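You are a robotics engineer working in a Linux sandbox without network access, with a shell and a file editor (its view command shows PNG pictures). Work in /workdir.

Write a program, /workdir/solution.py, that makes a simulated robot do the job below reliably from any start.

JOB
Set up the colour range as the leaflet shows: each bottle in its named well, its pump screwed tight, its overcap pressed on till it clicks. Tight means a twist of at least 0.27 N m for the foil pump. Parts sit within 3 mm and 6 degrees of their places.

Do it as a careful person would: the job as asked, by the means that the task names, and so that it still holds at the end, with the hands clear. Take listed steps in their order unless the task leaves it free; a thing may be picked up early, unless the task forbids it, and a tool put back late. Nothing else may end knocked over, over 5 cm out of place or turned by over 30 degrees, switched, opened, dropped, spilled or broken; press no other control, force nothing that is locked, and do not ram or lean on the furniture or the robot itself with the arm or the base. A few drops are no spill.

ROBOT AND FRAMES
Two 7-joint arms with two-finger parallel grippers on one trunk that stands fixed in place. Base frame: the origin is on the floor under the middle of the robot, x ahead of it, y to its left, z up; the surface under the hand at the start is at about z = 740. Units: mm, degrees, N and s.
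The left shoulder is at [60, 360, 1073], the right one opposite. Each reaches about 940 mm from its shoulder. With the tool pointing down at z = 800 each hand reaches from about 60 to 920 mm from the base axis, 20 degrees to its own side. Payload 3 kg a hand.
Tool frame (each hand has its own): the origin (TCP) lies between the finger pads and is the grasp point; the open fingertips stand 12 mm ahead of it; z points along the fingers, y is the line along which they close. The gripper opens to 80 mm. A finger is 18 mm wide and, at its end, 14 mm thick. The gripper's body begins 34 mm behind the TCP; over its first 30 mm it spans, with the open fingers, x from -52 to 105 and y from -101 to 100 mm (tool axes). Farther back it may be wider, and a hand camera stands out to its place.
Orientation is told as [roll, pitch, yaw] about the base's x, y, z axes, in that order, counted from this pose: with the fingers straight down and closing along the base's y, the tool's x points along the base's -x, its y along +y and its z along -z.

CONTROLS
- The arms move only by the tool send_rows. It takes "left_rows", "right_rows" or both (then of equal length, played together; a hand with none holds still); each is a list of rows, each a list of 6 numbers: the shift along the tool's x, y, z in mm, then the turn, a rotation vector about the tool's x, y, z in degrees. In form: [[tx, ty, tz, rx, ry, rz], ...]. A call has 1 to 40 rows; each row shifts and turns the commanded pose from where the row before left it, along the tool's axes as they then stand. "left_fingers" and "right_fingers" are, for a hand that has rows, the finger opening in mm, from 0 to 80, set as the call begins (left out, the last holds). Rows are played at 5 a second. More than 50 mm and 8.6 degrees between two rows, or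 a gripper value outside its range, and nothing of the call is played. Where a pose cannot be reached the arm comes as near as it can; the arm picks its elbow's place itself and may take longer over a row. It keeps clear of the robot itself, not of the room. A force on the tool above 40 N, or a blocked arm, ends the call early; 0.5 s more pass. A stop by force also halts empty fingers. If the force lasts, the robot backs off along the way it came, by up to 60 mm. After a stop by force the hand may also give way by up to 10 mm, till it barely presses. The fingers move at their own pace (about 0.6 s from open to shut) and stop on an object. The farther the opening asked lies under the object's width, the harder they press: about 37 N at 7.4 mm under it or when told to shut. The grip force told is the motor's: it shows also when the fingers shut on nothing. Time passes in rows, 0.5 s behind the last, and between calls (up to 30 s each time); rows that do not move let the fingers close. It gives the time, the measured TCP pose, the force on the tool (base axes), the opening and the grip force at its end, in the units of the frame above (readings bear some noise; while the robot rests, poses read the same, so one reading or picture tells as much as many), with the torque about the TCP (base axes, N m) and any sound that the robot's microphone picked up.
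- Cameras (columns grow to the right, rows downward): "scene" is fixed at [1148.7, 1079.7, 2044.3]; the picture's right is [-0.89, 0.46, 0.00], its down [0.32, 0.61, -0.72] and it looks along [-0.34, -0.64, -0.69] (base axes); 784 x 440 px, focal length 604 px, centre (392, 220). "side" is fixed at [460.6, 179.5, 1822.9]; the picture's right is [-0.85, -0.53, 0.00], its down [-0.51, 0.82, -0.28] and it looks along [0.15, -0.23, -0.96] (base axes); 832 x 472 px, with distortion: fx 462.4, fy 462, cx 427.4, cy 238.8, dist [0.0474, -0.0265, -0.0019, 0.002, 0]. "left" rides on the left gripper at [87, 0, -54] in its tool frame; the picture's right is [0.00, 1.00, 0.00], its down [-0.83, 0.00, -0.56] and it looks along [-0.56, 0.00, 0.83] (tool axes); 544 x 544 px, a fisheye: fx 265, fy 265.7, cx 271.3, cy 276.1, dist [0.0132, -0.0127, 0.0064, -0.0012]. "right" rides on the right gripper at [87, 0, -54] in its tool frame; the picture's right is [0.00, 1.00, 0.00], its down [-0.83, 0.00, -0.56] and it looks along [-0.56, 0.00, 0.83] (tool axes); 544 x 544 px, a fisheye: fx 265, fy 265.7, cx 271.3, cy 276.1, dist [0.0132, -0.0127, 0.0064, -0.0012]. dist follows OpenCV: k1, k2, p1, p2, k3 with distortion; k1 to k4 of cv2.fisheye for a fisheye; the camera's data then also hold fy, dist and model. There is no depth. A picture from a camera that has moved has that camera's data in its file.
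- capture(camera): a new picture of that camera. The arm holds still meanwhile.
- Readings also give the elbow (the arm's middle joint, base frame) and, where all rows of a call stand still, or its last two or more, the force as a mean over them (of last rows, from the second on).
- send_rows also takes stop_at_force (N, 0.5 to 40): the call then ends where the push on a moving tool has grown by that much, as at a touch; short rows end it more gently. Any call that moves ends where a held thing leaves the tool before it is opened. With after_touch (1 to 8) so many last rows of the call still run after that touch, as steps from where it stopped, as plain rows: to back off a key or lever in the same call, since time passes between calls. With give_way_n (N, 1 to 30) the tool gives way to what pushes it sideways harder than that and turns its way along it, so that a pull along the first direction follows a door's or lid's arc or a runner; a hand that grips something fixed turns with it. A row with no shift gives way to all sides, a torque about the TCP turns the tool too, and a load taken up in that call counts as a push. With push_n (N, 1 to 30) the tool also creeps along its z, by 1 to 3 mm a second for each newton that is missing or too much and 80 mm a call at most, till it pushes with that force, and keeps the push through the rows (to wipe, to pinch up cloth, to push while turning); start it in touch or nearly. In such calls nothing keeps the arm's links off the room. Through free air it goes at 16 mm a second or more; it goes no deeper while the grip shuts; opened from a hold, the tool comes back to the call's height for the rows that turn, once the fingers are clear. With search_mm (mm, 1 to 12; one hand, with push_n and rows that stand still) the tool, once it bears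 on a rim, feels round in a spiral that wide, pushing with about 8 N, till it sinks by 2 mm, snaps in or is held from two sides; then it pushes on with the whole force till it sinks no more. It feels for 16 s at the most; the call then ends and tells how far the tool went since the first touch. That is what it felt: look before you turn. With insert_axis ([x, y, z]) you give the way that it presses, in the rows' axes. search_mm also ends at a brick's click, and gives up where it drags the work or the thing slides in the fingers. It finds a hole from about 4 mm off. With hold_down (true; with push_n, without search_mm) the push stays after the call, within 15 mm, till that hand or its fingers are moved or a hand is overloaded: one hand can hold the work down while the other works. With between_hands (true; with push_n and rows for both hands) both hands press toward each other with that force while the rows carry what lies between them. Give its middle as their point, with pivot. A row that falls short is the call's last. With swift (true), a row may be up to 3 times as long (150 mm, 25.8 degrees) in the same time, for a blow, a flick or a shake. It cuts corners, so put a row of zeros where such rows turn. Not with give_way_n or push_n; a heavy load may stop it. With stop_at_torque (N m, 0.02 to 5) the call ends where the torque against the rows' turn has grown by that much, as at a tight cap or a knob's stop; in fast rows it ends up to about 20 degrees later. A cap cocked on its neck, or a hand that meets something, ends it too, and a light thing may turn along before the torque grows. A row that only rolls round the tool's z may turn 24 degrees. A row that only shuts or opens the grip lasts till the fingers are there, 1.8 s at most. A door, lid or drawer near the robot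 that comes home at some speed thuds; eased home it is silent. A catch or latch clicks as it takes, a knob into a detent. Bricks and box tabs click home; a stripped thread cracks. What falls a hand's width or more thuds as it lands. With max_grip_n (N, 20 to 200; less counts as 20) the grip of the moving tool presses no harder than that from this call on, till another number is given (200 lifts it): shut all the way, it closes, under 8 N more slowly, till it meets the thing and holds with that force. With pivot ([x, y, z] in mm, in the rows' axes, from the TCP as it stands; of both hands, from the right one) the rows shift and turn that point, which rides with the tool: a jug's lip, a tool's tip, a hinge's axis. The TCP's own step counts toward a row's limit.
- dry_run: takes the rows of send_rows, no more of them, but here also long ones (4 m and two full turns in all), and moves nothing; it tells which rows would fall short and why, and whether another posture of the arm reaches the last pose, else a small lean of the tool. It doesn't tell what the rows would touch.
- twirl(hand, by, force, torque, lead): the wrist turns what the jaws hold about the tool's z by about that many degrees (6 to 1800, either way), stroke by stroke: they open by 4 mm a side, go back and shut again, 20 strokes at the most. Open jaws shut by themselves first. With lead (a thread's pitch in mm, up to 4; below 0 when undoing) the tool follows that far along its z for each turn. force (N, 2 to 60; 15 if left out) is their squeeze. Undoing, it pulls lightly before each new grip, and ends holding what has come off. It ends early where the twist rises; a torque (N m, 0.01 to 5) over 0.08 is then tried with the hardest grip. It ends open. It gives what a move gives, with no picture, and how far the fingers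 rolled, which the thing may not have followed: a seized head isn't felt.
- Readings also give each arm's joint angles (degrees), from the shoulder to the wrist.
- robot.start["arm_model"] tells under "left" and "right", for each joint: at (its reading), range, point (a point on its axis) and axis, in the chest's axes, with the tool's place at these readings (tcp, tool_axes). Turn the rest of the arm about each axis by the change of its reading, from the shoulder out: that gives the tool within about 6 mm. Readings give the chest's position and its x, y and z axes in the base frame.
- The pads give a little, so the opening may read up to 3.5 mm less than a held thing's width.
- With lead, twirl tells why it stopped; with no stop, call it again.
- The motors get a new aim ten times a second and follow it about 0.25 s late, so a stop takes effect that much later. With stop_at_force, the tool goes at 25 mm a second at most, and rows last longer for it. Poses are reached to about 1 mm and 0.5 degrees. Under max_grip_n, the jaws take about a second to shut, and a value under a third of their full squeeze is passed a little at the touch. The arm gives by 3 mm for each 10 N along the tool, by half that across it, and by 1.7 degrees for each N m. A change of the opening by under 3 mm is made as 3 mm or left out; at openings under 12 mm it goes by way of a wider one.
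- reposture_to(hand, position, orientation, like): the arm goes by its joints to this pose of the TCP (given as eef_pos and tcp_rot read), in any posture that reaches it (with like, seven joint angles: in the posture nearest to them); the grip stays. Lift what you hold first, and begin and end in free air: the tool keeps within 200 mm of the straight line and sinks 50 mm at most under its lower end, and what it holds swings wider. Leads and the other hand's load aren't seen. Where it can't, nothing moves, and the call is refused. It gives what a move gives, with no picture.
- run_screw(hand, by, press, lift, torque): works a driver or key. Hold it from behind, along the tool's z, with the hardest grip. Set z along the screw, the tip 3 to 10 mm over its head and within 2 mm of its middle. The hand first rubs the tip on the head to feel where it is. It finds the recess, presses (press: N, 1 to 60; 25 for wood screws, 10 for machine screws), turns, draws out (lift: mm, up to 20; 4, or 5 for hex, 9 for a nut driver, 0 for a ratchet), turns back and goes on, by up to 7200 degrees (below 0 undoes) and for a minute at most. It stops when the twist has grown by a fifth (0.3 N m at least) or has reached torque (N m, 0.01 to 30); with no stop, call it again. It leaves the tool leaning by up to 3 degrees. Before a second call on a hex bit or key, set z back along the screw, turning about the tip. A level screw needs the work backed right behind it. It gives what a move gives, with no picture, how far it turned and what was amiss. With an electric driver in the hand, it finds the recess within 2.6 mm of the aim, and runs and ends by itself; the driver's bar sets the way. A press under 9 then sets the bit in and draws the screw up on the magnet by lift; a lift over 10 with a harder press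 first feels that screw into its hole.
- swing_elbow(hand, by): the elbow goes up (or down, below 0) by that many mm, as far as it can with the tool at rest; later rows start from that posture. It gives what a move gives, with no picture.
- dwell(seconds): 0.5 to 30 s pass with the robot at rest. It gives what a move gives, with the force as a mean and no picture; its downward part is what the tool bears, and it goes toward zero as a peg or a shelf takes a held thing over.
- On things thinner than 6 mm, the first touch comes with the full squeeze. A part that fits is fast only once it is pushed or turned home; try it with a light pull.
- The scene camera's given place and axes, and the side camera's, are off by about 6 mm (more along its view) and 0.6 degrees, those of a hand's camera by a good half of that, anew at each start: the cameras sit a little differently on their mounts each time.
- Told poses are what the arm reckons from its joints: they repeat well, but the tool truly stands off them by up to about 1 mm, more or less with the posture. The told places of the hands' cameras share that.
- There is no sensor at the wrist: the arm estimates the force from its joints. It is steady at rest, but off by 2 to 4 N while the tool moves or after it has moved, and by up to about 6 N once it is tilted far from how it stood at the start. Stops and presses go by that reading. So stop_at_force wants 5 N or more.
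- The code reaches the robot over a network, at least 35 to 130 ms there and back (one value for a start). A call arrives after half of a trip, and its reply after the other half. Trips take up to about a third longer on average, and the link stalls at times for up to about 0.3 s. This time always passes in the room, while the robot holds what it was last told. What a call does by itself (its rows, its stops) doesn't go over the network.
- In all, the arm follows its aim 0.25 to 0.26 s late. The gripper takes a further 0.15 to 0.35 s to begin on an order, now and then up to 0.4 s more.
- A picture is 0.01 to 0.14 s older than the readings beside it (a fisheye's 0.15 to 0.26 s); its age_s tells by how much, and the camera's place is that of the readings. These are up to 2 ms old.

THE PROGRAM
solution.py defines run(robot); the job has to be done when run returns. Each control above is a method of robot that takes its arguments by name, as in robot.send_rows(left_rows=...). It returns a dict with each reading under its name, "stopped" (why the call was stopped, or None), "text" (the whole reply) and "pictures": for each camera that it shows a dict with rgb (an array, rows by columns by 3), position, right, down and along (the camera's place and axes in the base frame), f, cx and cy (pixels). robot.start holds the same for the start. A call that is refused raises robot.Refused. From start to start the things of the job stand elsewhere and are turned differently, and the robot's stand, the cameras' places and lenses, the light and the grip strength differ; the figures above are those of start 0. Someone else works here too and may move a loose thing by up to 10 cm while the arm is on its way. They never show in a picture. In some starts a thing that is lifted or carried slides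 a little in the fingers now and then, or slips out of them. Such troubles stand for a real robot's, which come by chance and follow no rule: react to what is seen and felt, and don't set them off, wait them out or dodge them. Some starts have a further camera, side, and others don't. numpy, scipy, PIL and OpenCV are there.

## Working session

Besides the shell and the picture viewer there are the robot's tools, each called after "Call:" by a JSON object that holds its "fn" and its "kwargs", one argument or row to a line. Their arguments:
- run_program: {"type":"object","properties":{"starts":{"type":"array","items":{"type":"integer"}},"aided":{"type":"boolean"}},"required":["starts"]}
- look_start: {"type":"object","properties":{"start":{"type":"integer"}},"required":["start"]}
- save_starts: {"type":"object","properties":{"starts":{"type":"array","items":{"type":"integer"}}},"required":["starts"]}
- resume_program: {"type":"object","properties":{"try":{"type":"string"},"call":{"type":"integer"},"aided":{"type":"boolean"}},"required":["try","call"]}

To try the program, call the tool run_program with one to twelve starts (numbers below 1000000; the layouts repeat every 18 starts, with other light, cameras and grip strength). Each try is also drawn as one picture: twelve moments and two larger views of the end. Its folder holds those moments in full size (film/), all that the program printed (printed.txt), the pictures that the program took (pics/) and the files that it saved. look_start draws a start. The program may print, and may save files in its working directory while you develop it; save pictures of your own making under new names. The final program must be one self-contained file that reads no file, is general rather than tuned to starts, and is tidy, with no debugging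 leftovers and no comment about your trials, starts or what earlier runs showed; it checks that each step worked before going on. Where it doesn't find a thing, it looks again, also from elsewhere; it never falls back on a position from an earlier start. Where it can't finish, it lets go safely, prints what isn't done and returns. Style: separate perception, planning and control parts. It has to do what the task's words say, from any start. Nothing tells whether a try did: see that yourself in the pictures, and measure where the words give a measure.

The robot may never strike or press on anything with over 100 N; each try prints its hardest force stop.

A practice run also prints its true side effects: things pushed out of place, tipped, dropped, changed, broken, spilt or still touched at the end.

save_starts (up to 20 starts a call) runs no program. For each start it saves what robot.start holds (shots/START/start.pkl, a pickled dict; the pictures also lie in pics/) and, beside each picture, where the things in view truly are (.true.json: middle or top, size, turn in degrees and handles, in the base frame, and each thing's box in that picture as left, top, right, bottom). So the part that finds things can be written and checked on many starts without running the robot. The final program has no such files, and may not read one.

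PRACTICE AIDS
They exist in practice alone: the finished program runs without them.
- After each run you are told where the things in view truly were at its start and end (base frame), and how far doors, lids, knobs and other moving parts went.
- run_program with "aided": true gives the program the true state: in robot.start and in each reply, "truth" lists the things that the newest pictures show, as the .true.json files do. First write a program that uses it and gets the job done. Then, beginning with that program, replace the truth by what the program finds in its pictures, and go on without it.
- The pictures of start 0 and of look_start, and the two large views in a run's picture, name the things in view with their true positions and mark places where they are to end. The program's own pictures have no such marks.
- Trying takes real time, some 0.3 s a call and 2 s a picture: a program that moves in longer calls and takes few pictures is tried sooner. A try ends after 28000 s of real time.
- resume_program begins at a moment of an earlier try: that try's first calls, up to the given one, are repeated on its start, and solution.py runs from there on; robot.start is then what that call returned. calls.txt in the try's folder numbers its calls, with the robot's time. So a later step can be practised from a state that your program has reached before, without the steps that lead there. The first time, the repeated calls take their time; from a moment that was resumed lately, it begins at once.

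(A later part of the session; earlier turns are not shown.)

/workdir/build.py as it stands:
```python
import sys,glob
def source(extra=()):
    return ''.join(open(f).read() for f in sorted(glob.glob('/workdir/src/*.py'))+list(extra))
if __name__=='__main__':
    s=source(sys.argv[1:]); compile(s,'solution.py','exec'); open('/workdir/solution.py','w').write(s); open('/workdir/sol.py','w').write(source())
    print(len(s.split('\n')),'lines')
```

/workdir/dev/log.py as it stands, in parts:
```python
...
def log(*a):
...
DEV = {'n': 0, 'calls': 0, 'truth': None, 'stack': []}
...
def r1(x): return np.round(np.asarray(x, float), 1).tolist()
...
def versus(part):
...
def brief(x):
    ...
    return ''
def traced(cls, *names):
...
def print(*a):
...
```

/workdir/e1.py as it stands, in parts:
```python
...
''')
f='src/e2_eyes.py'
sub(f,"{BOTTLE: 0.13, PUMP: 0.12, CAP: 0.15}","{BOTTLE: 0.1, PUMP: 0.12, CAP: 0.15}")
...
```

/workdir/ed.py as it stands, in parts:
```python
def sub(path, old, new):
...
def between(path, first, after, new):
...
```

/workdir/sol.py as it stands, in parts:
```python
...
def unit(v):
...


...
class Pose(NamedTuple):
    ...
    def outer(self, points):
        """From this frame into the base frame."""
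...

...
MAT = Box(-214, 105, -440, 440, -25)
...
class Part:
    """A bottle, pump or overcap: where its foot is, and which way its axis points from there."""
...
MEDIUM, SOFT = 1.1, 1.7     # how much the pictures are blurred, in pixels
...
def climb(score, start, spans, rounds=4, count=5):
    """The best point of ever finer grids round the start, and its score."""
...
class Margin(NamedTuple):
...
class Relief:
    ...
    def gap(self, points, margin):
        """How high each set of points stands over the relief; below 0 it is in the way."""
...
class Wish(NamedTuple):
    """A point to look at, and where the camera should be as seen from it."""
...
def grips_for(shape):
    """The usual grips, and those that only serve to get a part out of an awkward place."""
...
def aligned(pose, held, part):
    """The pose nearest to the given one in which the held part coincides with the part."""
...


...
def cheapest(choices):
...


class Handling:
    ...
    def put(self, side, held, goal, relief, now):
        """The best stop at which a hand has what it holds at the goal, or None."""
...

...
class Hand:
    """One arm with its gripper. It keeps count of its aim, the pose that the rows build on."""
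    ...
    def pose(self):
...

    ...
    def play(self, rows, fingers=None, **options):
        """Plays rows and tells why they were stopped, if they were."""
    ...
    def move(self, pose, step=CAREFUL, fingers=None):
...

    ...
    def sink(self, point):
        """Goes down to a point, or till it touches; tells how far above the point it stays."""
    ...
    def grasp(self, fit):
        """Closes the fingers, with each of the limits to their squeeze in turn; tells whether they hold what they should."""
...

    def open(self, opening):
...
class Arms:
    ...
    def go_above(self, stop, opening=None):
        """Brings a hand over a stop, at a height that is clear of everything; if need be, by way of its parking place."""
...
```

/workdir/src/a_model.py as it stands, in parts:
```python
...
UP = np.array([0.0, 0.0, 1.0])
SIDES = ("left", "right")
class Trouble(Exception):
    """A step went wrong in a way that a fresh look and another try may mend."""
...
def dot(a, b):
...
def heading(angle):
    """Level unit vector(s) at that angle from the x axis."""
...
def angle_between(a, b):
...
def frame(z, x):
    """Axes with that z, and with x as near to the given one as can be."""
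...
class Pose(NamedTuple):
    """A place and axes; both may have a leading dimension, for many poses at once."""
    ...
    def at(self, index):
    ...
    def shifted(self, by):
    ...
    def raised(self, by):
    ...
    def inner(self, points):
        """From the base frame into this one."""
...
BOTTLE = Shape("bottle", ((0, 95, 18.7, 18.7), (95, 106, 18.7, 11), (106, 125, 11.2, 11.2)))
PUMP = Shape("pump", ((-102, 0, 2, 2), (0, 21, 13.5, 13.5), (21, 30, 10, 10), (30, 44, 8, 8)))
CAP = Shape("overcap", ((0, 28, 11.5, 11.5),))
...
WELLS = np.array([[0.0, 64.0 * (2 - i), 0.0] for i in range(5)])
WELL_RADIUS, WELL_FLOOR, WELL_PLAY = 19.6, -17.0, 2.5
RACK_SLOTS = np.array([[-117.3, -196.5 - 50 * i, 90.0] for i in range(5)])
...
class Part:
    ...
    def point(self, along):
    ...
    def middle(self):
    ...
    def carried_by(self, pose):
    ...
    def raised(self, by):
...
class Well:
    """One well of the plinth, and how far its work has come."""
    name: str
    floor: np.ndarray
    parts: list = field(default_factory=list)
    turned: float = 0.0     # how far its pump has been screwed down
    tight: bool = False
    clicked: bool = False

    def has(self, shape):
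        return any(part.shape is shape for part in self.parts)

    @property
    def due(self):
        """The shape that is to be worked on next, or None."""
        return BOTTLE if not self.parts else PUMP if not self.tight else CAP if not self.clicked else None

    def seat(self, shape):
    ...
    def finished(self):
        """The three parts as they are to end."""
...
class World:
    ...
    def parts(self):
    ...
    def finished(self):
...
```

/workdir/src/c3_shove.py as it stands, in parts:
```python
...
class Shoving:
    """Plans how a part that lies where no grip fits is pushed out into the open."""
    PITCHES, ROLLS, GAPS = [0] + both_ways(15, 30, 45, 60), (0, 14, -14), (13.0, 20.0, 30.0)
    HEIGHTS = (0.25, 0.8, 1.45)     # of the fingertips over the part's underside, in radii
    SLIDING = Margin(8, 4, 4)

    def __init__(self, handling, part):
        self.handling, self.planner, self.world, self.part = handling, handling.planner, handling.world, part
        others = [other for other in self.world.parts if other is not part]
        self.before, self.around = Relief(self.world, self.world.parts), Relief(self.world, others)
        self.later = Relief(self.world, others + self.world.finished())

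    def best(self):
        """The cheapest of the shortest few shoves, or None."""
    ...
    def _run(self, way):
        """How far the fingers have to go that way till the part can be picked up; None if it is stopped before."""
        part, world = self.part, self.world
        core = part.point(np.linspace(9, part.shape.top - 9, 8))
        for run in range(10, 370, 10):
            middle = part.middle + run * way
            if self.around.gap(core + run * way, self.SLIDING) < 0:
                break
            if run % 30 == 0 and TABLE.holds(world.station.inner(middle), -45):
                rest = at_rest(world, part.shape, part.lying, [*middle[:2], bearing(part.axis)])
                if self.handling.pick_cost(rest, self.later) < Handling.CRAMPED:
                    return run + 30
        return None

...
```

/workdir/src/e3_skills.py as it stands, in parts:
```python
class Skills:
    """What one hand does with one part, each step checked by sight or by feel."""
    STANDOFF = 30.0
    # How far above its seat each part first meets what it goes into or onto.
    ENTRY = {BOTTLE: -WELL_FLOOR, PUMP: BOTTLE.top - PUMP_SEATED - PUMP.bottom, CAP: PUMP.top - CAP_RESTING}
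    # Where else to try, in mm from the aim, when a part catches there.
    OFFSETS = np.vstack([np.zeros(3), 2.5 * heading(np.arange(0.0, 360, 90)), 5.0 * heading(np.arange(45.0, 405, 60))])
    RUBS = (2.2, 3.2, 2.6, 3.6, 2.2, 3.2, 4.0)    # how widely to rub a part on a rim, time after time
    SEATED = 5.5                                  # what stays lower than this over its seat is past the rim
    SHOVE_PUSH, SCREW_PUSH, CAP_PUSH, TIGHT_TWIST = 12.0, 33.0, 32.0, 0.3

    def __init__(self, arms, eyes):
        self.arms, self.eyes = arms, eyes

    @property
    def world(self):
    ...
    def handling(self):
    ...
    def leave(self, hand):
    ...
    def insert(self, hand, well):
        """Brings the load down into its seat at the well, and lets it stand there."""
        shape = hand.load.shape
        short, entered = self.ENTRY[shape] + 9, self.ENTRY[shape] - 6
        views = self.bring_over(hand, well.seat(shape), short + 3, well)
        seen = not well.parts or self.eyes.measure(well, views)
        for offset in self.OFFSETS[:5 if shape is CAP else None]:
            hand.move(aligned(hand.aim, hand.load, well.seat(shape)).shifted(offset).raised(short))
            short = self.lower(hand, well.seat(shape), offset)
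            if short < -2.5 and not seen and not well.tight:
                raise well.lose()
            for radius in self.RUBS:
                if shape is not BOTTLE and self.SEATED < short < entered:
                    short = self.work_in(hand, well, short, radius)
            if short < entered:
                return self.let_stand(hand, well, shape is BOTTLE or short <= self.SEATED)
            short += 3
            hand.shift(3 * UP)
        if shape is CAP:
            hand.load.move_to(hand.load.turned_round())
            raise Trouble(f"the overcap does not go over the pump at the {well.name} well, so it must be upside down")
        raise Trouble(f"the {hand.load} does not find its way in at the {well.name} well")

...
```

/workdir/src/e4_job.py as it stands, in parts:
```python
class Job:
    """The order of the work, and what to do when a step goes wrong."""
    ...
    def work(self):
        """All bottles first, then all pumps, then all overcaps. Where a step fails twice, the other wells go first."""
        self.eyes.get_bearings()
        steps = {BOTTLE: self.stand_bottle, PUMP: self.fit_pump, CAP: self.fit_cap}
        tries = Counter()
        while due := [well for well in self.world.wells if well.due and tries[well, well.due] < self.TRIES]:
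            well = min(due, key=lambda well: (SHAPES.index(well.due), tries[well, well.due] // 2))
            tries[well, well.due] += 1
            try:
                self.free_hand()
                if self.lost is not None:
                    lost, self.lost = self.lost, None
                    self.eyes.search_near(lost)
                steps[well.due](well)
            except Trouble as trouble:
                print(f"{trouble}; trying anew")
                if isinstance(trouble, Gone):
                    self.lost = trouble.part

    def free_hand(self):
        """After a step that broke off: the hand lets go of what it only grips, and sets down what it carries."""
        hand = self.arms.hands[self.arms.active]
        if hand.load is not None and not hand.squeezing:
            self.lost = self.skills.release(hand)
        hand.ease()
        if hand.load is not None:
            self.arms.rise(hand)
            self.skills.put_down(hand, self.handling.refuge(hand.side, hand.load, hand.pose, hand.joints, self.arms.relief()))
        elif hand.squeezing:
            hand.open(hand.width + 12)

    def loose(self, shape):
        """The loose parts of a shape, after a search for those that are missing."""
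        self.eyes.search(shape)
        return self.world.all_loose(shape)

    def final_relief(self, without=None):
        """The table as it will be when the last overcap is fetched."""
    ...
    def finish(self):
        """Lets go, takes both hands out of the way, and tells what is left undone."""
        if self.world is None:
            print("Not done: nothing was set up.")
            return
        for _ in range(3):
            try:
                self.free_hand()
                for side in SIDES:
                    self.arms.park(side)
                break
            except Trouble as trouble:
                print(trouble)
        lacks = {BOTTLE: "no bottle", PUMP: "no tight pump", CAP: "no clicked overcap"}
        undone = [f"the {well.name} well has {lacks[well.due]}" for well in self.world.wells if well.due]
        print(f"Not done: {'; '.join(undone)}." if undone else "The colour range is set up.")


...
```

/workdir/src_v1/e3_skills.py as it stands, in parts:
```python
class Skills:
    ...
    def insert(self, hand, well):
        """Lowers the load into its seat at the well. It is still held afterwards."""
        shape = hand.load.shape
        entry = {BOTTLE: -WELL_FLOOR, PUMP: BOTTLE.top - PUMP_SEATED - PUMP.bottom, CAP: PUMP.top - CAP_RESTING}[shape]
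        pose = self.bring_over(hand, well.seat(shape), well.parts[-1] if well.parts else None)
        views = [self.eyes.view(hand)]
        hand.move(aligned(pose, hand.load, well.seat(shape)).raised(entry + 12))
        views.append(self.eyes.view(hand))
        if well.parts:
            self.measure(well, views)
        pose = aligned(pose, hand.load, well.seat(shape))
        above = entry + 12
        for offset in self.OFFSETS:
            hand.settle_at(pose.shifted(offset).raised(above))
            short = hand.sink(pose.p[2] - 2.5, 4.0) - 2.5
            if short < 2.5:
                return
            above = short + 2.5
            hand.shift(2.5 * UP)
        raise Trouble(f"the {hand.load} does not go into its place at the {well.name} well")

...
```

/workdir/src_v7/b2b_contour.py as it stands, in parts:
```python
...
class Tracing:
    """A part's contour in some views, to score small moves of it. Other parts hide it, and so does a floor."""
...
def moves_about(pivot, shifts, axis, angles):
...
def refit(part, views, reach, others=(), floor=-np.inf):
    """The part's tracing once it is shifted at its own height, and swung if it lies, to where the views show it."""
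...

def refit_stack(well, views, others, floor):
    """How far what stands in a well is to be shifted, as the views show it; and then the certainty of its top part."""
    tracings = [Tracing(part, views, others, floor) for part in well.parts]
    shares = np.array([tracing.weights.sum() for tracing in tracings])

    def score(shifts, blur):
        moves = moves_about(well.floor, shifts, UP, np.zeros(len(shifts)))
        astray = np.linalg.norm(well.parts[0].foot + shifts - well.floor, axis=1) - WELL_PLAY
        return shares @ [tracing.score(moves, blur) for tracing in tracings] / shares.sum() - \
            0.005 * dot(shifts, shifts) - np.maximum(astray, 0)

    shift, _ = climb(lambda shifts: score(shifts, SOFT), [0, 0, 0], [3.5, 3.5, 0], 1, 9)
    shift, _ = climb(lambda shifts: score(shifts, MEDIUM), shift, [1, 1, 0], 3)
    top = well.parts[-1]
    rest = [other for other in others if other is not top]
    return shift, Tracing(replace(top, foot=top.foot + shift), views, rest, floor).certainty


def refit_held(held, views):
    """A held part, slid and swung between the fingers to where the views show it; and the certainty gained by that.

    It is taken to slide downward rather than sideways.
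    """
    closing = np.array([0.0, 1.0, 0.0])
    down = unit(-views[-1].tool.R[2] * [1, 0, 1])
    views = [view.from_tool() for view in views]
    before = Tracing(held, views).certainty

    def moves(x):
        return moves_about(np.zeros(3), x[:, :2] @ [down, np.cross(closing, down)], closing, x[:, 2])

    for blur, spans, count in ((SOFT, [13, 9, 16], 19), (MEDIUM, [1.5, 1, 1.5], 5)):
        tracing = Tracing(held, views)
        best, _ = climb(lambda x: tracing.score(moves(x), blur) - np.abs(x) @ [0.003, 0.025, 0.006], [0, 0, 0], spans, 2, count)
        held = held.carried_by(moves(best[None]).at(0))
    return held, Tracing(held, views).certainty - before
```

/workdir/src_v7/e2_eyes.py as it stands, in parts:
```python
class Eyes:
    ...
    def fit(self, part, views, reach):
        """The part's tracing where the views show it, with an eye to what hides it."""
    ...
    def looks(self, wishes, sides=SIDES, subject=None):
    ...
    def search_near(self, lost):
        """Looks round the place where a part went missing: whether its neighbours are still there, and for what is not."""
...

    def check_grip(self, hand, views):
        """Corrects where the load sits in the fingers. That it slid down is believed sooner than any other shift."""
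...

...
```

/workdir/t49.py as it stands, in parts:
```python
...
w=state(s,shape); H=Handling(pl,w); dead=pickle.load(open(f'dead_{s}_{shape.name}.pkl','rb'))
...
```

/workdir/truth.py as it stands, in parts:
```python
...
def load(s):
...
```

```bash
cd /workdir && pkill -f t49.py; python - <<'E'
from ed import *
f='src/c3_shove.py'
sub(f,"    SLIDING = Margin(8, 4, 4)\n","")
sub(f,"self.around.gap(core + run * way, self.SLIDING)","self.around.gap(core + run * way, Margin(0.75 * part.shape.radius, 4, 4))")
f='src/b2b_contour.py'
between(f,'def refit_stack(','def refit_held(','''def joint_score(tracings, moves, blur):
    """The score of several parts that move as one."""
    scores = [tracing.score(moves, blur) for tracing in tracings]
    return np.average(scores, 0, [tracing.weights.sum() for tracing in tracings])


def refit_stack(well, views, others, floor):
    """How far what stands in a well is to be shifted, as the views show it; and then the certainty of its top part."""
    tracings = [Tracing(part, views, others, floor) for part in well.parts]

    def score(shifts, blur):
        moves = moves_about(well.floor, shifts, UP, np.zeros(len(shifts)))
        astray = np.linalg.norm(well.parts[0].foot + shifts - well.floor, axis=1) - WELL_PLAY
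        return joint_score(tracings, moves, blur) - 0.005 * dot(shifts, shifts) - np.maximum(astray, 0)

    shift, _ = climb(lambda shifts: score(shifts, SOFT), [0, 0, 0], [3.5, 3.5, 0], 1, 9)
    shift, _ = climb(lambda shifts: score(shifts, MEDIUM), shift, [1, 1, 0], 3)
    top = well.parts[-1]
    rest = [other for other in others if other is not top]
    return shift, Tracing(replace(top, foot=top.foot + shift), views, rest, floor).certainty


def refit_lean(well, views, others, floor):
    """A well's pump, once its bottle is tipped on its heel as far as the views show it; and the certainty gained by that."""
    tracings = [Tracing(part, views, others, floor) for part in well.parts]

    def moves(x):
        angles = np.linalg.norm(x, axis=1)
        return moves_about(well.floor - WELL_FLOOR / 2 * UP, BOTTLE.radius * np.radians(angles)[:, None] * UP, x, angles)

    tip, _ = climb(lambda x: joint_score(tracings, moves(x), SOFT), [0, 0, 0], [20, 20, 0], 1, 41)
    pump, rest = well.parts[1], [other for other in others if other not in well.parts]
    leaning = refit(pump.carried_by(moves(tip[None]).at(0)), views, 3.0, rest, pump.foot[2] - 8)
    return leaning.part, leaning.certainty - refit(pump, views, 3.0, rest, pump.foot[2] - 8).certainty


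''')
f='src/e2_eyes.py'
sub(f,'''    def check_grip(self, hand, views):''','''    def leaning(self, well):
        """Looks whether a bottle with a tight pump has come to lean in its well; tells where the pump then is, or None."""
        wishes = [Wish(well.parts[1].foot, azimuth, 52, 220) for azimuth in (145, 215)]
        pump, gain = refit_lean(well, self.looks(wishes), self.world.parts, self.world.station.p[2] - 1)
        return pump if gain > self.LEANING and angle_between(pump.axis, UP) > WELL_LEAN else None

    def check_grip(self, hand, views):''')
sub('src/a_model.py',"WELL_RADIUS, WELL_FLOOR, WELL_PLAY = 19.6, -17.0, 2.5","WELL_RADIUS, WELL_FLOOR, WELL_PLAY, WELL_LEAN = 19.6, -17.0, 2.5, 3.0")
sub('src/a_model.py',"    clicked: bool = False\n","    clicked: bool = False\n    leans: bool = False\n")
f='src/e3_skills.py'
s=open(f).read()
open(f,'w').write(s+'''
    def set_upright(self, well, pump):
        """Takes a bottle that leans in its well by its pump, and stands it upright."""
        upright, grip = well.finished()[1], grips_for(PUMP)[0]
        relief = self.arms.relief(without=well.parts)
        stop = cheapest(self.handling.put(hand.side, grip.held, pump, relief, hand.joints) for hand in self.arms.hands.values())
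        if stop is None:
            raise Trouble(f"no hand can take the bottle that leans in the {well.name} well")
        hand = self.arms.go_above(stop._replace(pose=stop.pose.shifted(50 * pump.axis)), grip.fit.opening)
        hand.move(stop.pose.shifted(50 * pump.axis))
        if hand.sink(stop.pose.p) < 2 and hand.grasp(grip.fit._replace(squeezes=grip.fit.squeezes[:1])):
            hand.move(aligned(stop.pose, grip.held, upright).raised(3), Hand.GENTLE)
        hand.open(grip.fit.opening)
        hand.move(hand.aim.shifted(-50 * hand.aim.R[:, 2]))
''')
f='src/e4_job.py'
sub(f,'''                    self.eyes.search_near(lost)
                steps[well.due](well)
            except Trouble as trouble:
                print(f"{trouble}; trying anew")
                if isinstance(trouble, Gone):
                    self.lost = trouble.part
''','''                    self.eyes.search_near(lost)
                if tries[well, CAP] > 1:
                    self.review(well)
                steps[well.due](well)
            except Trouble as trouble:
                print(f"{trouble}; trying anew")
                if isinstance(trouble, Gone):
                    self.lost = trouble.part
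        for well in self.world.wells:
            self.review(well)

    def review(self, well):
        """Makes sure that a bottle with a tight pump still stands upright in its well."""
        for _ in range(3 * well.tight):
            try:
                self.free_hand()
                pump = self.eyes.leaning(well)
                well.leans = pump is not None
                if not well.leans:
                    return
                print(f"the {well.name} bottle leans; standing it upright")
                self.skills.set_upright(well, pump)
            except Trouble as trouble:
                print(f"{trouble}; trying anew")
''')
sub(f,'''for well in self.world.wells if well.due]
        print(''','''for well in self.world.wells if well.due]
        undone += [f"the {well.name} bottle leans" for well in self.world.wells if well.leans]
        print(''')
open('dev/log.py','a').write('''_lean = refit_lean
def refit_lean(well, views, others, floor):
    p, g = _lean(well, views, others, floor); log('!! lean', well.name, len(views), 'gain %.2f tilt %.1f' % (g, angle_between(p.axis, UP)), versus(p)); return p, g
traced(Skills, 'shove', 'set_upright'); traced(Job, 'make_room')
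_best = Shoving.best
def _best_logged(self):
    t0 = time.time(); b = _best(self); log('!! shove', brief(self.part), 'local', r1(self.world.station.inner(self.part.middle)), b and (b.start.side, r1(b.stroke), r1(b.cost), 'tilt', r1(angle_between(b.start.pose.R[:, 2], -UP)), 'z', r1(b.start.pose.p[2] - self.part.middle[2])), 't', round(time.time() - t0)); return b
Shoving.best = _best_logged
''')
open('dev/knock.py','w').write('''

# ---------------- fault injection: tips finished stacks in their wells, to practise standing them upright
DEV['budget'] = 520
_review = Job.review
def _review_knock(self, well):
    rng = DEV.setdefault('rng', np.random.default_rng(int(abs(self.arms.link.robot.start['left_eef_pos'][0]) * 10)))
    if all(w.clicked for w in self.world.wells):
        try:
            a = rng.choice([0, 180]) + rng.uniform(-50, 50); d = heading(a); top = well.parts[2].point(20)
            poses = Pose(np.tile(top - 32 * d + 2 * UP, (2, 1)), frame(-UP, heading(np.array([a, a + 180.]))))
            stop = cheapest(self.arms.planner.best(s, poses, self.arms.relief(), 0.0, self.arms.hands[s].joints) for s in SIDES)
            if stop:
                hand = self.arms.go_above(stop, 0.0); hand.move(stop.pose)
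                hand.shift((11 + rng.uniform(20, 33)) * d, 20.0, wait=2); hand.shift(-4 * d); self.skills.leave(hand)
                log('!! KNOCK', well.name, round(a))
        except Trouble as t: log('!! knock failed', t)
    return _review(self, well)
Job.review = _review_knock
''')
E
python build.py dev/log.py dev/knock.py
```

```text
2752 lines
```

Call:
{"fn": "run_program", "kwargs": {
  "starts": [122,124],
  "aided": true
}}

```text
start 122: the program ran to its end; ended at 1988 s after 1366 calls; force stops 4, the hardest at 40 N; side effects: none; picture: runs/037_start122/film.png
truly, at the start (base frame, mm): display bottle middle [516.0, 98.0, 812.0], turned 141.0 degrees; display bottle middle [475.0, 393.0, 812.0], turned 168.0 degrees; display bottle middle [430.0, -9.0, 812.0], turned 15.0 degrees; display bottle middle [572.0, 216.0, 812.0], turned 14.0 degrees; display bottle middle [776.0, 260.0, 759.0], turned 98.0 degrees; foil pump middle [487.0, -226.0, 829.0], turned -90.0 degrees; pump overcap middle [425.0, 406.0, 761.0], turned 139.0 degrees; foil pump middle [487.0, -276.0, 829.0], turned -90.0 degrees; pump overcap middle [412.0, 309.0, 761.0], turned 177.0 degrees; foil pump middle [487.0, -326.0, 829.0], turned -90.0 degrees; pump overcap middle [434.0, 86.0, 761.0], turned 1.0 degrees; foil pump middle [487.0, -376.0, 829.0], turned -90.0 degrees; pump overcap middle [684.0, 319.0, 761.0], turned 81.0 degrees; foil pump middle [487.0, -426.0, 829.0], turned -90.0 degrees; pump overcap middle [671.0, 32.0, 761.0], turned -57.0 degrees; first foil pump head middle [487.0, -226.0, 901.0], slid to -0.0 (shut 0.0, open 5.0)
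truly, at the end (base frame, mm): display bottle middle [606.0, 99.0, 820.0], turned 118.0 degrees; display bottle middle [606.0, 35.0, 820.0], turned -6.0 degrees; display bottle middle [606.0, -28.0, 820.0], turned 34.0 degrees; display bottle middle [607.0, -94.0, 820.0], turned 77.0 degrees; display bottle middle [605.0, -157.0, 820.0], turned -116.0 degrees; foil pump middle [606.0, 99.0, 831.0], turned -158.0 degrees; pump overcap middle [605.0, -157.0, 901.0], turned 178.0 degrees; foil pump middle [606.0, 35.0, 831.0], turned -87.0 degrees; pump overcap middle [606.0, 99.0, 901.0], turned 106.0 degrees; foil pump middle [606.0, -28.0, 831.0], turned 94.0 degrees; pump overcap middle [606.0, 35.0, 901.0], turned -58.0 degrees; foil pump middle [605.0, -157.0, 831.0], turned 1.0 degrees; pump overcap middle [606.0, -28.0, 901.0], turned -167.0 degrees; foil pump middle [607.0, -94.0, 831.0], turned 74.0 degrees; pump overcap middle [607.0, -94.0, 901.0], turned -175.0 degrees; pump hanger middle [487.0, -326.0, 808.0], turned -90.0 degrees
truly, parts that move: first foil pump head slides from 0 (shut) to 5 (open) mm: -0 at the start, -0 to -0 on the way, -0 at the end; third foil pump head slides from 0 (shut) to 5 (open) mm: -0 at the start, -0 to -0 on the way, -0 at the end; fifth foil pump head slides from 0 (shut) to 5 (open) mm: -0 at the start, -0 to -0 on the way, -0 at the end; second foil pump head slides from 0 (shut) to 5 (open) mm: -0 at the start, -0 to -0 on the way, -0 at the end; fourth foil pump head slides from 0 (shut) to 5 (open) mm: -0 at the start, -0 to -0 on the way, -0 at the end
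the white bottle slipped out of the left hand; trying anew
the white bottle slipped out of the right hand; trying anew
the overcap does not go over the pump at the black well, so it must be upside down; trying anew
the overcap does not go over the pump at the blue well, so it must be upside down; trying anew
the black bottle leans; standing it upright
the white bottle leans; standing it upright
the blue bottle leans; standing it upright
the amber bottle leans; standing it upright
the clear bottle leans; standing it upright
The colour range is set up.

start 124: the program ran to its end; ended at 1874 s after 1270 calls; force stops 2, the hardest at 41 N; side effects: none; picture: runs/037_start124/film.png
truly, at the start (base frame, mm): display bottle middle [545.0, -53.0, 812.0], turned 30.0 degrees; display bottle middle [487.0, 245.0, 812.0], turned -21.0 degrees; display bottle middle [516.0, 25.0, 812.0], turned 141.0 degrees; display bottle middle [621.0, 366.0, 812.0], turned 69.0 degrees; display bottle middle [824.0, 352.0, 758.0], turned -90.0 degrees; foil pump middle [537.0, -226.0, 829.0], turned -90.0 degrees; pump overcap middle [681.0, 163.0, 761.0], turned 27.0 degrees; foil pump middle [537.0, -276.0, 829.0], turned -90.0 degrees; pump overcap middle [850.0, 233.0, 752.0], turned 13.0 degrees; foil pump middle [537.0, -326.0, 829.0], turned -90.0 degrees; pump overcap middle [708.0, 357.0, 761.0], turned -14.0 degrees; foil pump middle [537.0, -376.0, 829.0], turned -90.0 degrees; pump overcap middle [521.0, 80.0, 761.0], turned 177.0 degrees; foil pump middle [537.0, -426.0, 829.0], turned -90.0 degrees; pump overcap middle [459.0, 401.0, 761.0], turned -19.0 degrees; first foil pump head middle [537.0, -226.0, 901.0], slid to -0.0 (shut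 0.0, open 5.0)
truly, at the end (base frame, mm): display bottle middle [656.0, 98.0, 820.0], turned -41.0 degrees; display bottle middle [655.0, 35.0, 820.0], turned -136.0 degrees; display bottle middle [656.0, -28.0, 820.0], turned 33.0 degrees; display bottle middle [657.0, -93.0, 820.0], turned -124.0 degrees; display bottle middle [655.0, -156.0, 820.0], turned 147.0 degrees; foil pump middle [656.0, 98.0, 831.0], turned 21.0 degrees; pump overcap middle [655.0, -156.0, 901.0], turned -44.0 degrees; foil pump middle [655.0, 35.0, 831.0], turned -108.0 degrees; pump overcap middle [655.0, 35.0, 901.0], turned 116.0 degrees; foil pump middle [656.0, -28.0, 831.0], turned -179.0 degrees; pump overcap middle [656.0, 98.0, 901.0], turned 75.0 degrees; foil pump middle [655.0, -156.0, 831.0], turned 54.0 degrees; pump overcap middle [656.0, -28.0, 901.0], turned -59.0 degrees; foil pump middle [657.0, -93.0, 831.0], turned 21.0 degrees; pump overcap middle [657.0, -93.0, 901.0], turned -46.0 degrees
truly, parts that move: first foil pump head slides from 0 (shut) to 5 (open) mm: -0 at the start, -0 to -0 on the way, -0 at the end; third foil pump head slides from 0 (shut) to 5 (open) mm: -0 at the start, -0 to -0 on the way, -0 at the end; fifth foil pump head slides from 0 (shut) to 5 (open) mm: -0 at the start, -0 to -0 on the way, -0 at the end; second foil pump head slides from 0 (shut) to 5 (open) mm: -0 at the start, -0 to -0 on the way, -0 at the end; fourth foil pump head slides from 0 (shut) to 5 (open) mm: -0 at the start, -0 to -0 on the way, -0 at the end
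the black bottle leans; standing it upright
the white bottle leans; standing it upright
the blue bottle leans; standing it upright
the amber bottle leans; standing it upright
the clear bottle leans; standing it upright
The colour range is set up.
```

```bash
cd /workdir && for s in 122 124; do grep -nE "!!|vote" runs/037_start$s/log.txt | grep -v "standing it" | cut -c1-130; done; grep -n -A9 "> set_upright" runs/037_start122/log.txt | tail -10 | cut -c1-200
```

```text
167:!! the white bottle slipped out of the left hand; trying anew
198:!! found bottle@[486.3, 132.5, 812.5]ax[0.0, 0.0, 1.0] local [-118.2, 162.5, 37.5] true-err [0.3, -0.5, 0.5] tilt 0 yaw 105.0
216:!! the white bottle slipped out of the right hand; trying anew
247:!! found bottle@[516.3, 59.7, 812.5]ax[0.0, 0.0, 1.0] local [-88.3, 89.6, 37.5] true-err [-0.7, -0.3, 0.5] tilt 0 yaw 100.0
890:   vote 0.18 2 truth says +1
904:   vote 0.33 2 truth says +1
918:   vote 0.23 2 truth says +1
934:   vote 0.17 2 truth says +1
947:   vote 0.25 2 truth says +1
989:!! the overcap does not go over the pump at the black well, so it must be upside down; trying anew
1013:!! lean black 2 gain 0.00 tilt 0.0 true-err [-0.6, -0.2, 0.0] tilt 0 yaw -158.0
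1141:!! the overcap does not go over the pump at the blue well, so it must be upside down; trying anew
1165:!! lean blue 2 gain 0.00 tilt 0.0 true-err [-0.3, -0.5, 0.0] tilt 0 yaw 95.0
1303:!! KNOCK black -25
1310:!! lean black 2 gain 0.16 tilt 10.3 true-err [-0.2, 0.1, 1.1] tilt 11 yaw -158.0
1328:!! lean black 2 gain 0.00 tilt 0.0 true-err [-0.4, -0.3, 0.0] tilt 0 yaw -158.0
1335:!! KNOCK white 228
1342:!! lean white 2 gain 0.11 tilt 8.5 true-err [-0.7, 0.0, 1.3] tilt 9 yaw -86.0
1361:!! lean white 2 gain -0.01 tilt 1.0 true-err [0.2, -0.6, 0.4] tilt 0 yaw -87.0
1368:!! KNOCK blue 156
1375:!! lean blue 2 gain 0.19 tilt 13.9 true-err [-1.1, -2.0, 1.6] tilt 14 yaw 94.0
1393:!! lean blue 2 gain 0.00 tilt 0.0 true-err [0.1, -0.5, 0.0] tilt 0 yaw 94.0
1400:!! KNOCK amber 153
1407:!! lean amber 2 gain 0.15 tilt 6.7 true-err [-0.6, -0.6, 0.7] tilt 7 yaw 74.0
1428:!! lean amber 2 gain 0.00 tilt 0.0 true-err [-0.9, 0.2, 0.0] tilt 0 yaw 74.0
1435:!! KNOCK clear -10
1442:!! lean clear 2 gain 0.17 tilt 7.6 true-err [0.6, 0.3, 0.8] tilt 9 yaw 1.0
1460:!! lean clear 2 gain -0.01 tilt 1.0 true-err [1.0, -0.0, 0.3] tilt 0 yaw 1.0
1462:!! The colour range is set up.
811:   vote 0.16 2 truth says +1
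824:   vote -0.20 2 truth says -1
837:   vote -0.28 2 truth says -1
850:   vote 0.22 2 truth says +1
866:   vote 0.16 2 truth says +1
1195:!! KNOCK black 19
1202:!! lean black 2 gain 0.13 tilt 9.2 true-err [0.4, 0.8, 0.8] tilt 9 yaw 21.0
1221:!! lean black 2 gain 0.00 tilt 1.0 true-err [0.6, 0.9, 0.4] tilt 0 yaw 21.0
1228:!! KNOCK white -18
1235:!! lean white 2 gain 0.08 tilt 12.4 true-err [-0.6, 0.4, 0.4] tilt 12 yaw -108.0
1253:!! lean white 2 gain 0.00 tilt 0.0 true-err [0.5, 0.4, 0.0] tilt 0 yaw -108.0
1260:!! KNOCK blue 140
1267:!! lean blue 2 gain 0.16 tilt 12.7 true-err [-1.0, 0.7, 1.6] tilt 12 yaw -178.0
1285:!! lean blue 2 gain 0.00 tilt 1.0 true-err [-0.8, -1.1, 0.3] tilt 0 yaw -179.0
1293:!! KNOCK amber 151
1300:!! lean amber 2 gain 0.18 tilt 6.7 true-err [-0.9, -0.6, 0.7] tilt 7 yaw 21.0
1318:!! lean amber 2 gain 0.00 tilt 0.0 true-err [-0.9, 0.2, 0.0] tilt 0 yaw 21.0
1325:!! KNOCK clear 2
1332:!! lean clear 2 gain 0.10 tilt 14.0 true-err [-0.5, -1.4, 1.7] tilt 15 yaw 54.0
1350:!! lean clear 2 gain 0.00 tilt 0.0 true-err [0.2, 0.0, 0.0] tilt 0 yaw 54.0
1352:!! The colour range is set up.
1444:> set_upright clear pump@[622.7, -162.8, 890.3]ax[0.12, -0.05, 0.99]
1445-   1349 r 6 {'fingers': 41.0} t 1959.7 p [628.7, -165.3, 953.5] r [ 7. -3. 90.] q7 -76 F [-0.5, -1.1, -0.9] Tz -0.09 w 41.0 g 0.0  
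1446-   above right q [ 19.  20.  -1. 109.   6.  58. -76.] elbow [235.0, -302.9, 1343.0] cost 0.3
1447-   1350 r 2  t 1960.7 p [628.6, -164.9, 935.9] r [ 7. -3. 90.] q7 -76 F [0.0, -0.7, -0.5] Tz -0.01 w 41.0 g 0.0  
1448-   1351 r 12 {'force': 7.0} t 1963.8 p [622.2, -162.5, 887.0] r [ 7. -3. 90.] q7 -77 F [-0.7, -0.4, 1.3] Tz 0.02 w 41.0 g 0.0  
1449-   1352 r 4 {'n': 20.0, 'fingers': 0.0} t 1966.0 p [622.3, -162.5, 887.1] r [ 7. -3. 90.] q7 -78 F [1.0, -0.3, 0.5] Tz 0.03 w 26.9 g 19.5  
1450-   1353 r 5  t 1967.7 p [605.2, -157.9, 888.6] r [-0. -0. 90.] q7 -72 F [2.8, -1.0, -1.1] Tz 0.1 w 26.9 g 19.9  
1451-   1354 r 4 {'fingers': 41.0} t 1969.3 p [604.8, -157.7, 888.4] r [ 0. -0. 90.] q7 -72 F [-0.5, -0.3, -0.4] Tz 0.09 w 40.8 g 0.1  
1452-   1355 r 5  t 1970.9 p [604.6, -157.9, 938.5] r [ 0. -0. 90.] q7 -71 F [0.2, -0.9, 0.4] Tz 0.09 w 40.8 g 0.1  
1453-   1357 r 1  t 1972.1 p [604.6, -157.8, 951.4] r [ 0. -0. 90.] q7 -71 F [-0.9, -1.4, -0.1] Tz 0.05 w 40.8 g 0.0  
```

```bash
cd /workdir && sed -n '948,990p;1014,1075p' runs/037_start122/log.txt | grep -vE "above|pic |dwell" | sed -E 's/ q7 -?[0-9]+//; s/ Tz [-0-9.]+//; s/ t [0-9.]+//' | cut -c1-210
```

```text
>> pick T(overcap@[683.8, 319.5, 761.5]ax[-0.16, -0.99, 0.0] -> [604.6, 98.2, 902.0] left phi -52 cost 1.7)
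   899 l 4  p [609.1, 364.6, 927.2] r [-0.  6. 90.] F [1.0, -0.7, 1.0] w 41.0 g 0.1  
   900 l 26 {'fingers': 37.0} p [683.2, 314.7, 931.8] r [  -0.   38. -100.] F [-2.4, -0.6, 0.9] w 37.0 g 0.0  
   refit overcap@[683.8, 319.8, 761.5]ax[-0.16, -0.99, 0.0] moved [0.0, 0.3, 0.0] q 0.42 proof 0.39 true-err [-0.2, 0.8, 0.5] tilt 90 yaw 81.0
   903 l 12  p [683.6, 314.5, 797.4] r [   0.   38. -100.] F [-0.4, -1.7, 1.6] w 37.0 g 0.0  
   refit overcap@[683.8, 319.2, 761.5]ax[-0.16, -0.99, 0.0] moved [0.0, -0.6, 0.0] q 0.48 proof 0.48 true-err [-0.2, 0.2, 0.5] tilt 90 yaw 81.0
   906 l 1  p [682.8, 314.5, 792.6] r [  0.  38. -99.] F [-0.9, -1.0, 1.0] w 37.0 g 0.1  
   907 l 7 {'force': 7.0} p [683.8, 315.2, 767.1] r [  0.  38. -99.] F [-1.1, -0.9, 1.4] w 37.0 g 0.1  
   908 l 4 {'n': 20.0, 'fingers': 0.0} p [683.8, 315.2, 767.2] r [  0.  38. -99.] F [-1.2, -0.8, 1.5] w 22.1 g 20.1  
   909 l 2  p [682.9, 314.8, 787.0] r [  0.  38. -99.] F [-2.1, -1.8, 0.1] w 22.1 g 20.4 true-err [-0.5, -0.2, 0.3] tilt 89 yaw 120.0 
>> insert black
   911 l 26  p [608.5, 102.2, 947.7] r [  -0.  -52. -135.] F [4.6, 0.4, 0.1] w 22.1 g 19.5 true-err [2.5, 2.2, 0.7] tilt 2 yaw 45.0 
   held overcap gain 0.11 moved [-6.8, 0.0, -5.4] swung 0.0 before true-err [2.6, 2.2, 0.8] tilt 2 yaw 45.0 after true-err [2.6, 2.2, 9.4] til
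   914 l 1  p [608.6, 102.4, 941.1] r [   0.  -52. -135.] F [6.0, 0.2, 0.4] w 22.1 g 19.9 true-err [1.6, 2.4, 1.1] tilt 3 yaw 45.0 
   stack black 2 moved [0.2, 0.9] q 0.20 true-err [-1.2, 0.1, 0.5] tilt 0 yaw 118.0
   917 l 1  p [608.7, 103.0, 937.5] r [   0.  -52. -135.] F [6.0, -0.1, 0.3] w 22.1 g 20.3 true-err [1.7, 2.0, 0.5] tilt 3 yaw 45.0 
   918 l 8 {'force': 7.0} p [608.9, 102.9, 929.8] r [  -0.  -52. -135.] F [5.4, 0.0, 1.5] w 22.1 g 19.8 true-err [1.9, 1.9, 0.8] tilt 3 yaw 45.0 ["stopped in row 3 (left hand): the force on the tool changed by 
   919 l 7 {'force': 7.0} p [608.5, 103.2, 929.7] r [   0.  -52. -135.] F [4.8, -0.9, 4.3] w 22.1 g 19.9 true-err [1.5, 2.2, 0.7] tilt 3 yaw 45.0 ["stopped in row 3 (left hand): the force on the tool changed by
   920 l 1  p [608.5, 103.3, 931.7] r [  -0.  -52. -135.] F [4.7, -0.7, 0.5] w 22.1 g 20.2 true-err [1.5, 2.3, 0.7] tilt 3 yaw 45.0 
   921 l 1  p [611.9, 103.0, 932.5] r [  -0.  -52. -135.] F [4.9, -1.1, 0.8] w 22.1 g 20.0 true-err [1.9, 2.0, 0.4] tilt 2 yaw 45.0 
   922 l 7 {'force': 7.0} p [611.4, 102.8, 929.3] r [  -0.  -52. -135.] F [4.9, -0.3, 1.3] w 22.1 g 20.1 true-err [2.4, 1.8, 1.3] tilt 2 yaw 45.0 ["stopped in row 3 (left hand): the force on the tool changed by
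   923 l 7 {'force': 7.0} p [611.8, 102.6, 929.7] r [  -0.  -52. -135.] F [5.5, -1.0, 2.0] w 22.1 g 19.5 true-err [1.8, 1.6, 0.6] tilt 2 yaw 45.0 ["stopped in row 2 (left hand): the force on the tool changed by
   924 l 1  p [611.2, 102.9, 932.1] r [  -0.  -52. -135.] F [5.4, -1.1, 0.9] w 22.1 g 20.0 true-err [2.2, 1.9, 1.0] tilt 2 yaw 45.0 
   925 l 1  p [607.8, 105.6, 932.8] r [   1.  -52. -136.] F [4.5, -1.6, 1.1] w 22.1 g 20.0 true-err [1.8, 1.6, 0.8] tilt 3 yaw 45.0 
   926 l 7 {'force': 7.0} p [608.4, 105.5, 929.8] r [   1.  -52. -136.] F [5.4, 0.0, 2.6] w 22.1 g 20.1 true-err [2.4, 2.5, 0.8] tilt 3 yaw 45.0 ["stopped in row 3 (left hand): the force on the tool changed by 
   927 l 7 {'force': 7.0} p [609.3, 105.5, 929.5] r [   1.  -52. -136.] F [5.4, -0.3, 4.0] w 22.1 g 20.6 true-err [2.3, 2.5, 0.5] tilt 3 yaw 45.0 ["stopped in row 3 (left hand): the force on the tool changed by
   928 l 1  p [607.9, 106.1, 931.3] r [   1.  -52. -136.] F [5.1, -0.7, 0.7] w 22.1 g 19.6 true-err [1.9, 2.1, 0.3] tilt 2 yaw 45.0 
   929 l 1  p [606.2, 103.3, 932.1] r [   0.  -52. -135.] F [5.4, -0.9, 0.5] w 22.1 g 20.5 true-err [2.2, 2.3, 1.1] tilt 3 yaw 45.0 
   930 l 7 {'force': 7.0} p [606.2, 102.8, 929.8] r [   0.  -52. -135.] F [5.3, -0.3, 2.0] w 22.1 g 20.1 true-err [2.2, 1.8, 0.8] tilt 3 yaw 45.0 ["stopped in row 2 (left hand): the force on the tool changed by
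   931 l 7 {'force': 7.0} p [605.6, 103.5, 929.6] r [   0.  -52. -135.] F [5.6, -0.9, 3.3] w 22.1 g 19.2 true-err [1.6, 1.5, 0.6] tilt 2 yaw 45.0 ["stopped in row 3 (left hand): the force on the tool changed by
   932 l 1  p [605.8, 103.5, 931.3] r [   0.  -52. -135.] F [5.6, -1.2, 0.5] w 22.1 g 19.7 true-err [1.8, 2.5, 0.3] tilt 2 yaw 45.0 
   933 l 1  p [609.2, 100.8, 931.9] r [   0.  -52. -135.] F [5.2, -1.3, 0.3] w 22.1 g 19.6 true-err [2.2, 1.8, 0.9] tilt 3 yaw 45.0 
   934 l 7 {'force': 7.0} p [609.3, 100.5, 929.7] r [   0.  -52. -135.] F [4.8, -0.8, 1.2] w 22.1 g 20.7 true-err [2.3, 2.5, 0.7] tilt 2 yaw 45.0 ["stopped in row 3 (left hand): the force on the tool changed by
   935 l 7 {'force': 7.0} p [609.3, 100.6, 929.6] r [   0.  -52. -135.] F [4.4, -0.7, 3.9] w 22.1 g 19.6 true-err [2.3, 2.6, 0.6] tilt 2 yaw 45.0 ["stopped in row 2 (left hand): the force on the tool changed by
   936 l 1  p [609.2, 100.5, 931.5] r [   0.  -52. -135.] F [4.1, -0.6, 0.5] w 22.1 g 20.0 true-err [2.2, 1.5, 0.5] tilt 2 yaw 45.0 
!! the overcap does not go over the pump at the black well, so it must be upside down; trying anew
   937 l 2  p [608.4, 100.6, 971.7] r [  -0.  -52. -135.] F [5.1, -0.9, 0.6] w 22.1 g 20.2 true-err [1.4, 1.6, 0.7] tilt 2 yaw 45.0 
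> fit_cap black
>> pick T(overcap@[411.6, 309.5, 761.5]ax[1.0, -0.06, 0.0] -> [604.8, 99.1, 902.0] left phi -45 cost 1.8)
   960 l 11 {'fingers': 37.0} p [417.0, 309.0, 931.6] r [-0. 45. -3.] F [2.9, -1.2, 0.2] w 37.0 g 0.0  
   refit overcap@[411.3, 309.8, 761.5]ax[1.0, -0.05, 0.0] moved [-0.3, 0.3, 0.0] q 0.34 proof 0.32 true-err [-0.7, 0.8, 0.5] tilt 90 yaw 177.0
   963 l 12  p [416.7, 309.0, 796.7] r [ 0. 45. -3.] F [2.4, -0.4, 0.6] w 37.0 g 0.0  
   refit overcap@[411.6, 309.5, 761.5]ax[1.0, -0.05, 0.0] moved [0.3, -0.3, 0.0] q 0.39 proof 0.40 true-err [-0.4, 0.5, 0.5] tilt 90 yaw 177.0
   966 l 1  p [416.6, 309.0, 793.5] r [ 0. 45. -3.] F [2.7, -0.1, 0.4] w 37.0 g 0.1  
   967 l 7 {'force': 7.0} p [416.6, 309.0, 766.6] r [ 0. 45. -3.] F [2.9, 0.1, 0.2] w 37.0 g 0.1  
   968 l 4 {'n': 20.0, 'fingers': 0.0} p [416.7, 309.0, 766.7] r [ 0. 45. -3.] F [2.9, 0.3, 0.1] w 22.1 g 20.4  
   969 l 2  p [416.3, 309.4, 786.6] r [ 0. 45. -3.] F [3.0, -0.6, 0.4] w 22.1 g 20.4 true-err [0.2, 0.7, 0.4] tilt 89 yaw -158.0 
>> insert black
   971 l 26  p [603.1, 104.5, 948.3] r [  0. -45. -75.] F [2.4, -0.1, 1.8] w 22.1 g 20.6 true-err [-0.5, 0.5, 0.2] tilt 1 yaw 105.0 
   held overcap gain 0.08 moved [-0.4, 0.0, -0.0] swung 2.8 before true-err [0.2, 0.5, -0.8] tilt 1 yaw 105.0 after true-err [0.2, 0.3, -0.6] ti
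   974 l 1  p [603.4, 104.4, 942.6] r [  0. -45. -75.] F [2.3, -0.3, 2.2] w 22.1 g 20.5 true-err [-0.2, 0.4, -0.5] tilt 1 yaw 105.0 
   stack black 2 moved [1.0, -0.9] q 0.24 true-err [-0.2, -0.8, 0.5] tilt 0 yaw 118.0
   977 l 1  p [604.4, 104.0, 939.7] r [  0. -45. -75.] F [2.4, -0.1, 2.4] w 22.1 g 20.3 true-err [-0.2, -0.0, -0.4] tilt 1 yaw 105.0 
   978 l 9 {'force': 7.0} p [605.2, 103.5, 906.8] r [  0. -45. -75.] F [1.6, -0.6, 6.6] w 22.1 g 20.4 true-err [-0.4, 0.5, -0.3] tilt 1 yaw 105.0 
   979 l 1  p [605.3, 103.6, 907.1] r [  0. -45. -75.] F [1.7, -1.0, 2.6] w 22.1 g 20.4 true-err [-0.3, 0.6, 0.0] tilt 1 yaw 105.0 
>>> let_stand black
   980 l 4 {'fingers': 37.0} p [605.3, 103.6, 907.1] r [  0. -45. -75.] F [1.8, -1.2, 1.5] w 37.0 g 0.1  
   981 l 4  p [604.8, 103.8, 952.1] r [  0. -45. -75.] F [2.9, -0.5, 1.7] w 37.0 g 0.1  
   stack black 3 moved [0.2, -0.1] q 0.12 true-err [-0.1, -0.9, 0.5] tilt 0 yaw 118.0
>> press black
   985 l 1  p [604.7, 103.8, 957.4] r [  0. -45. -75.] F [2.8, -0.2, 1.2] w 37.0 g 0.0  
   986 l 7 {'fingers': 0.0} p [606.0, 98.3, 954.6] r [  0.  -0. -90.] F [0.9, 0.1, 1.4] w 0.2 g 0.2  
   987 l 2  p [606.1, 98.5, 937.7] r [  0.  -0. -90.] F [0.2, 0.1, 1.6] w 0.2 g 0.0  
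   988 l 4 {'force': 7.0} p [606.6, 98.3, 927.9] r [  0.  -0. -90.] F [0.2, -0.8, 3.2] w 0.2 g 0.0  ["stopped in row 4 (left hand): the force on the tool changed by as much as was asked; the commanded pose now 
   989 l 3  p [607.8, 97.6, 927.6] r [  0.  -0. -90.] F [-0.2, -0.2, 13.8] w 0.2 g 0.1  
   990 l 2  p [606.4, 97.2, 926.5] r [  0.  -0. -90.] F [0.2, 0.1, 17.0] w 0.2 g 0.1  ['heard: snap']
   991 l 2  p [606.6, 96.7, 927.0] r [  0.  -0. -90.] F [0.7, -0.4, 4.8] w 0.2 g 0.1  
   992 l 4  p [606.1, 96.9, 971.2] r [  0.  -0. -90.] F [-0.9, -0.3, 0.8] w 0.2 g 0.0  
> fit_cap white
>> pick T(overcap@[434.1, 85.9, 761.5]ax[-1.0, -0.02, 0.0] -> [604.7, 34.2, 902.0] right phi -45 cost 3.1)
   994 l 18  p [329.5, 470.0, 1188.6] r [-0. -0.  0.] F [0.9, 0.3, 0.3] w 0.2 g 0.0  
   996 r 26 {'fingers': 37.0} p [427.2, 86.8, 931.1] r [   0.   45. -179.] F [-0.3, -0.3, 0.7] w 37.0 g 0.1  
   refit overcap@[434.4, 85.5, 761.5]ax[-1.0, -0.0, 0.0] moved [0.3, -0.5, 0.0] q 0.44 proof 0.42 true-err [0.4, -0.5, 0.5] tilt 90 yaw 1.0
   999 r 12  p [428.8, 86.0, 797.6] r [  -0.   45. -180.] F [1.1, 0.8, 1.7] w 37.0 g 0.0  
   refit overcap@[434.1, 85.7, 761.5]ax[-1.0, -0.02, 0.0] moved [-0.3, 0.3, 0.0] q 0.54 proof 0.53 true-err [0.1, -0.3, 0.5] tilt 90 yaw 1.0
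   1002 r 1  p [429.0, 85.9, 793.4] r [  -0.   45. -179.] F [-0.8, 1.2, 1.4] w 37.0 g 0.0  
   1003 r 7 {'force': 7.0} p [429.2, 85.6, 767.3] r [  -0.   45. -179.] F [-0.1, 1.8, 1.6] w 37.0 g 0.1  
   1004 r 4 {'n': 20.0, 'fingers': 0.0} p [429.2, 85.4, 767.2] r [  -0.   45. -179.] F [-0.1, 0.9, 1.4] w 22.1 g 20.7  
   1005 r 2  p [428.4, 85.9, 787.3] r [  -0.   45. -179.] F [0.3, -0.6, 1.4] w 22.1 g 20.4 true-err [-0.7, 0.0, -0.4] tilt 89 yaw 30.0 
>> insert white
   1007 r 24  p [607.0, 29.4, 949.9] r [  0. -45. 120.] F [-0.2, -1.4, -1.1] w 22.1 g 20.3 true-err [0.2, 0.3, 0.0] tilt 1 yaw -60.0 
   held overcap gain 0.29 moved [0.0, 0.0, 0.7] swung 2.7 before true-err [-0.4, 0.3, 0.9] tilt 1 yaw -60.0 after true-err [-0.6, 0.7, 0.4] ti
   1010 r 1  p [607.6, 28.5, 942.8] r [ -0. -42. 120.] F [1.6, -0.6, -1.5] w 22.1 g 21.1 true-err [-0.4, 0.6, 0.1] tilt 2 yaw -60.0 
   stack white 2 moved [1.8, 0.5] q 0.20 true-err [0.5, -0.2, 0.5] tilt 0 yaw -7.0
   1013 r 1  p [609.2, 29.8, 939.4] r [ -0. -42. 120.] F [1.0, -1.4, -2.2] w 22.1 g 20.6 true-err [-0.7, -0.0, -0.3] tilt 2 yaw -60.0 
```

```bash
cd /workdir && python - <<'E'
from ed import *
f='src/e3_skills.py'
sub(f,"2.5 * heading(np.arange(0.0, 360, 90)), 5.0 * heading(np.arange(45.0, 405, 60))])","2.8 * heading(np.arange(0.0, 360, 60)), 4.85 * heading(np.arange(30.0, 390, 60))])")
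sub(f,"in self.OFFSETS[:5 if shape is CAP else None]:","in self.OFFSETS:")
open('dev/corner.py','w').write('''

# ---------------- fault injection: drops parts where no grip fits
DEV['budget'] = 520
_insert = Skills.insert
TARGETS = {(BOTTLE, 'amber'): [(70, 30), (-74, 40), (100, -40), (65, -60)], (PUMP, 'blue'): [(-72, -40), (75, -60), (-45, -250), (-70, 60)],
           (CAP, 'white'): [(-68, -172), (-70, -110), (-120, -150), (-60, -240)], (CAP, 'amber'): [(100, 110), (-66, 20), (70, -120), (-160, -230)]}
def _insert_corner(self, hand, well):
    k = int(abs(self.arms.link.robot.start['left_eef_pos'][0]) * 10) % 4
    shape = hand.load.shape; T = TARGETS.pop((shape, well.name), None)
    if T:
        for h, sign in itertools.product((12, 25, 40, 60, 90, 130), (1, -1)):
            axis = UP if shape is CAP else unit([0, 0.6 * sign, 1])
            low = self.world.station.outer([T[k][0], T[k][1] - 50 * sign * (shape is not CAP), MAT.top + h])
            goal = Part(shape, low - shape.bottom * axis, axis)
            stop = self.handling.put(hand.side, hand.load, goal, self.arms.relief(), hand.joints)
            if stop:
                self.arms.go_above(stop); hand.move(stop.pose)
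                log('!! INJECT', shape.name, T[k], h)
                hand.play([hand.STILL] * 4, hand.width + 14)
    return _insert(self, hand, well)
Skills.insert = _insert_corner
''')
E
python build.py dev/log.py dev/corner.py
```

```text
2755 lines
```

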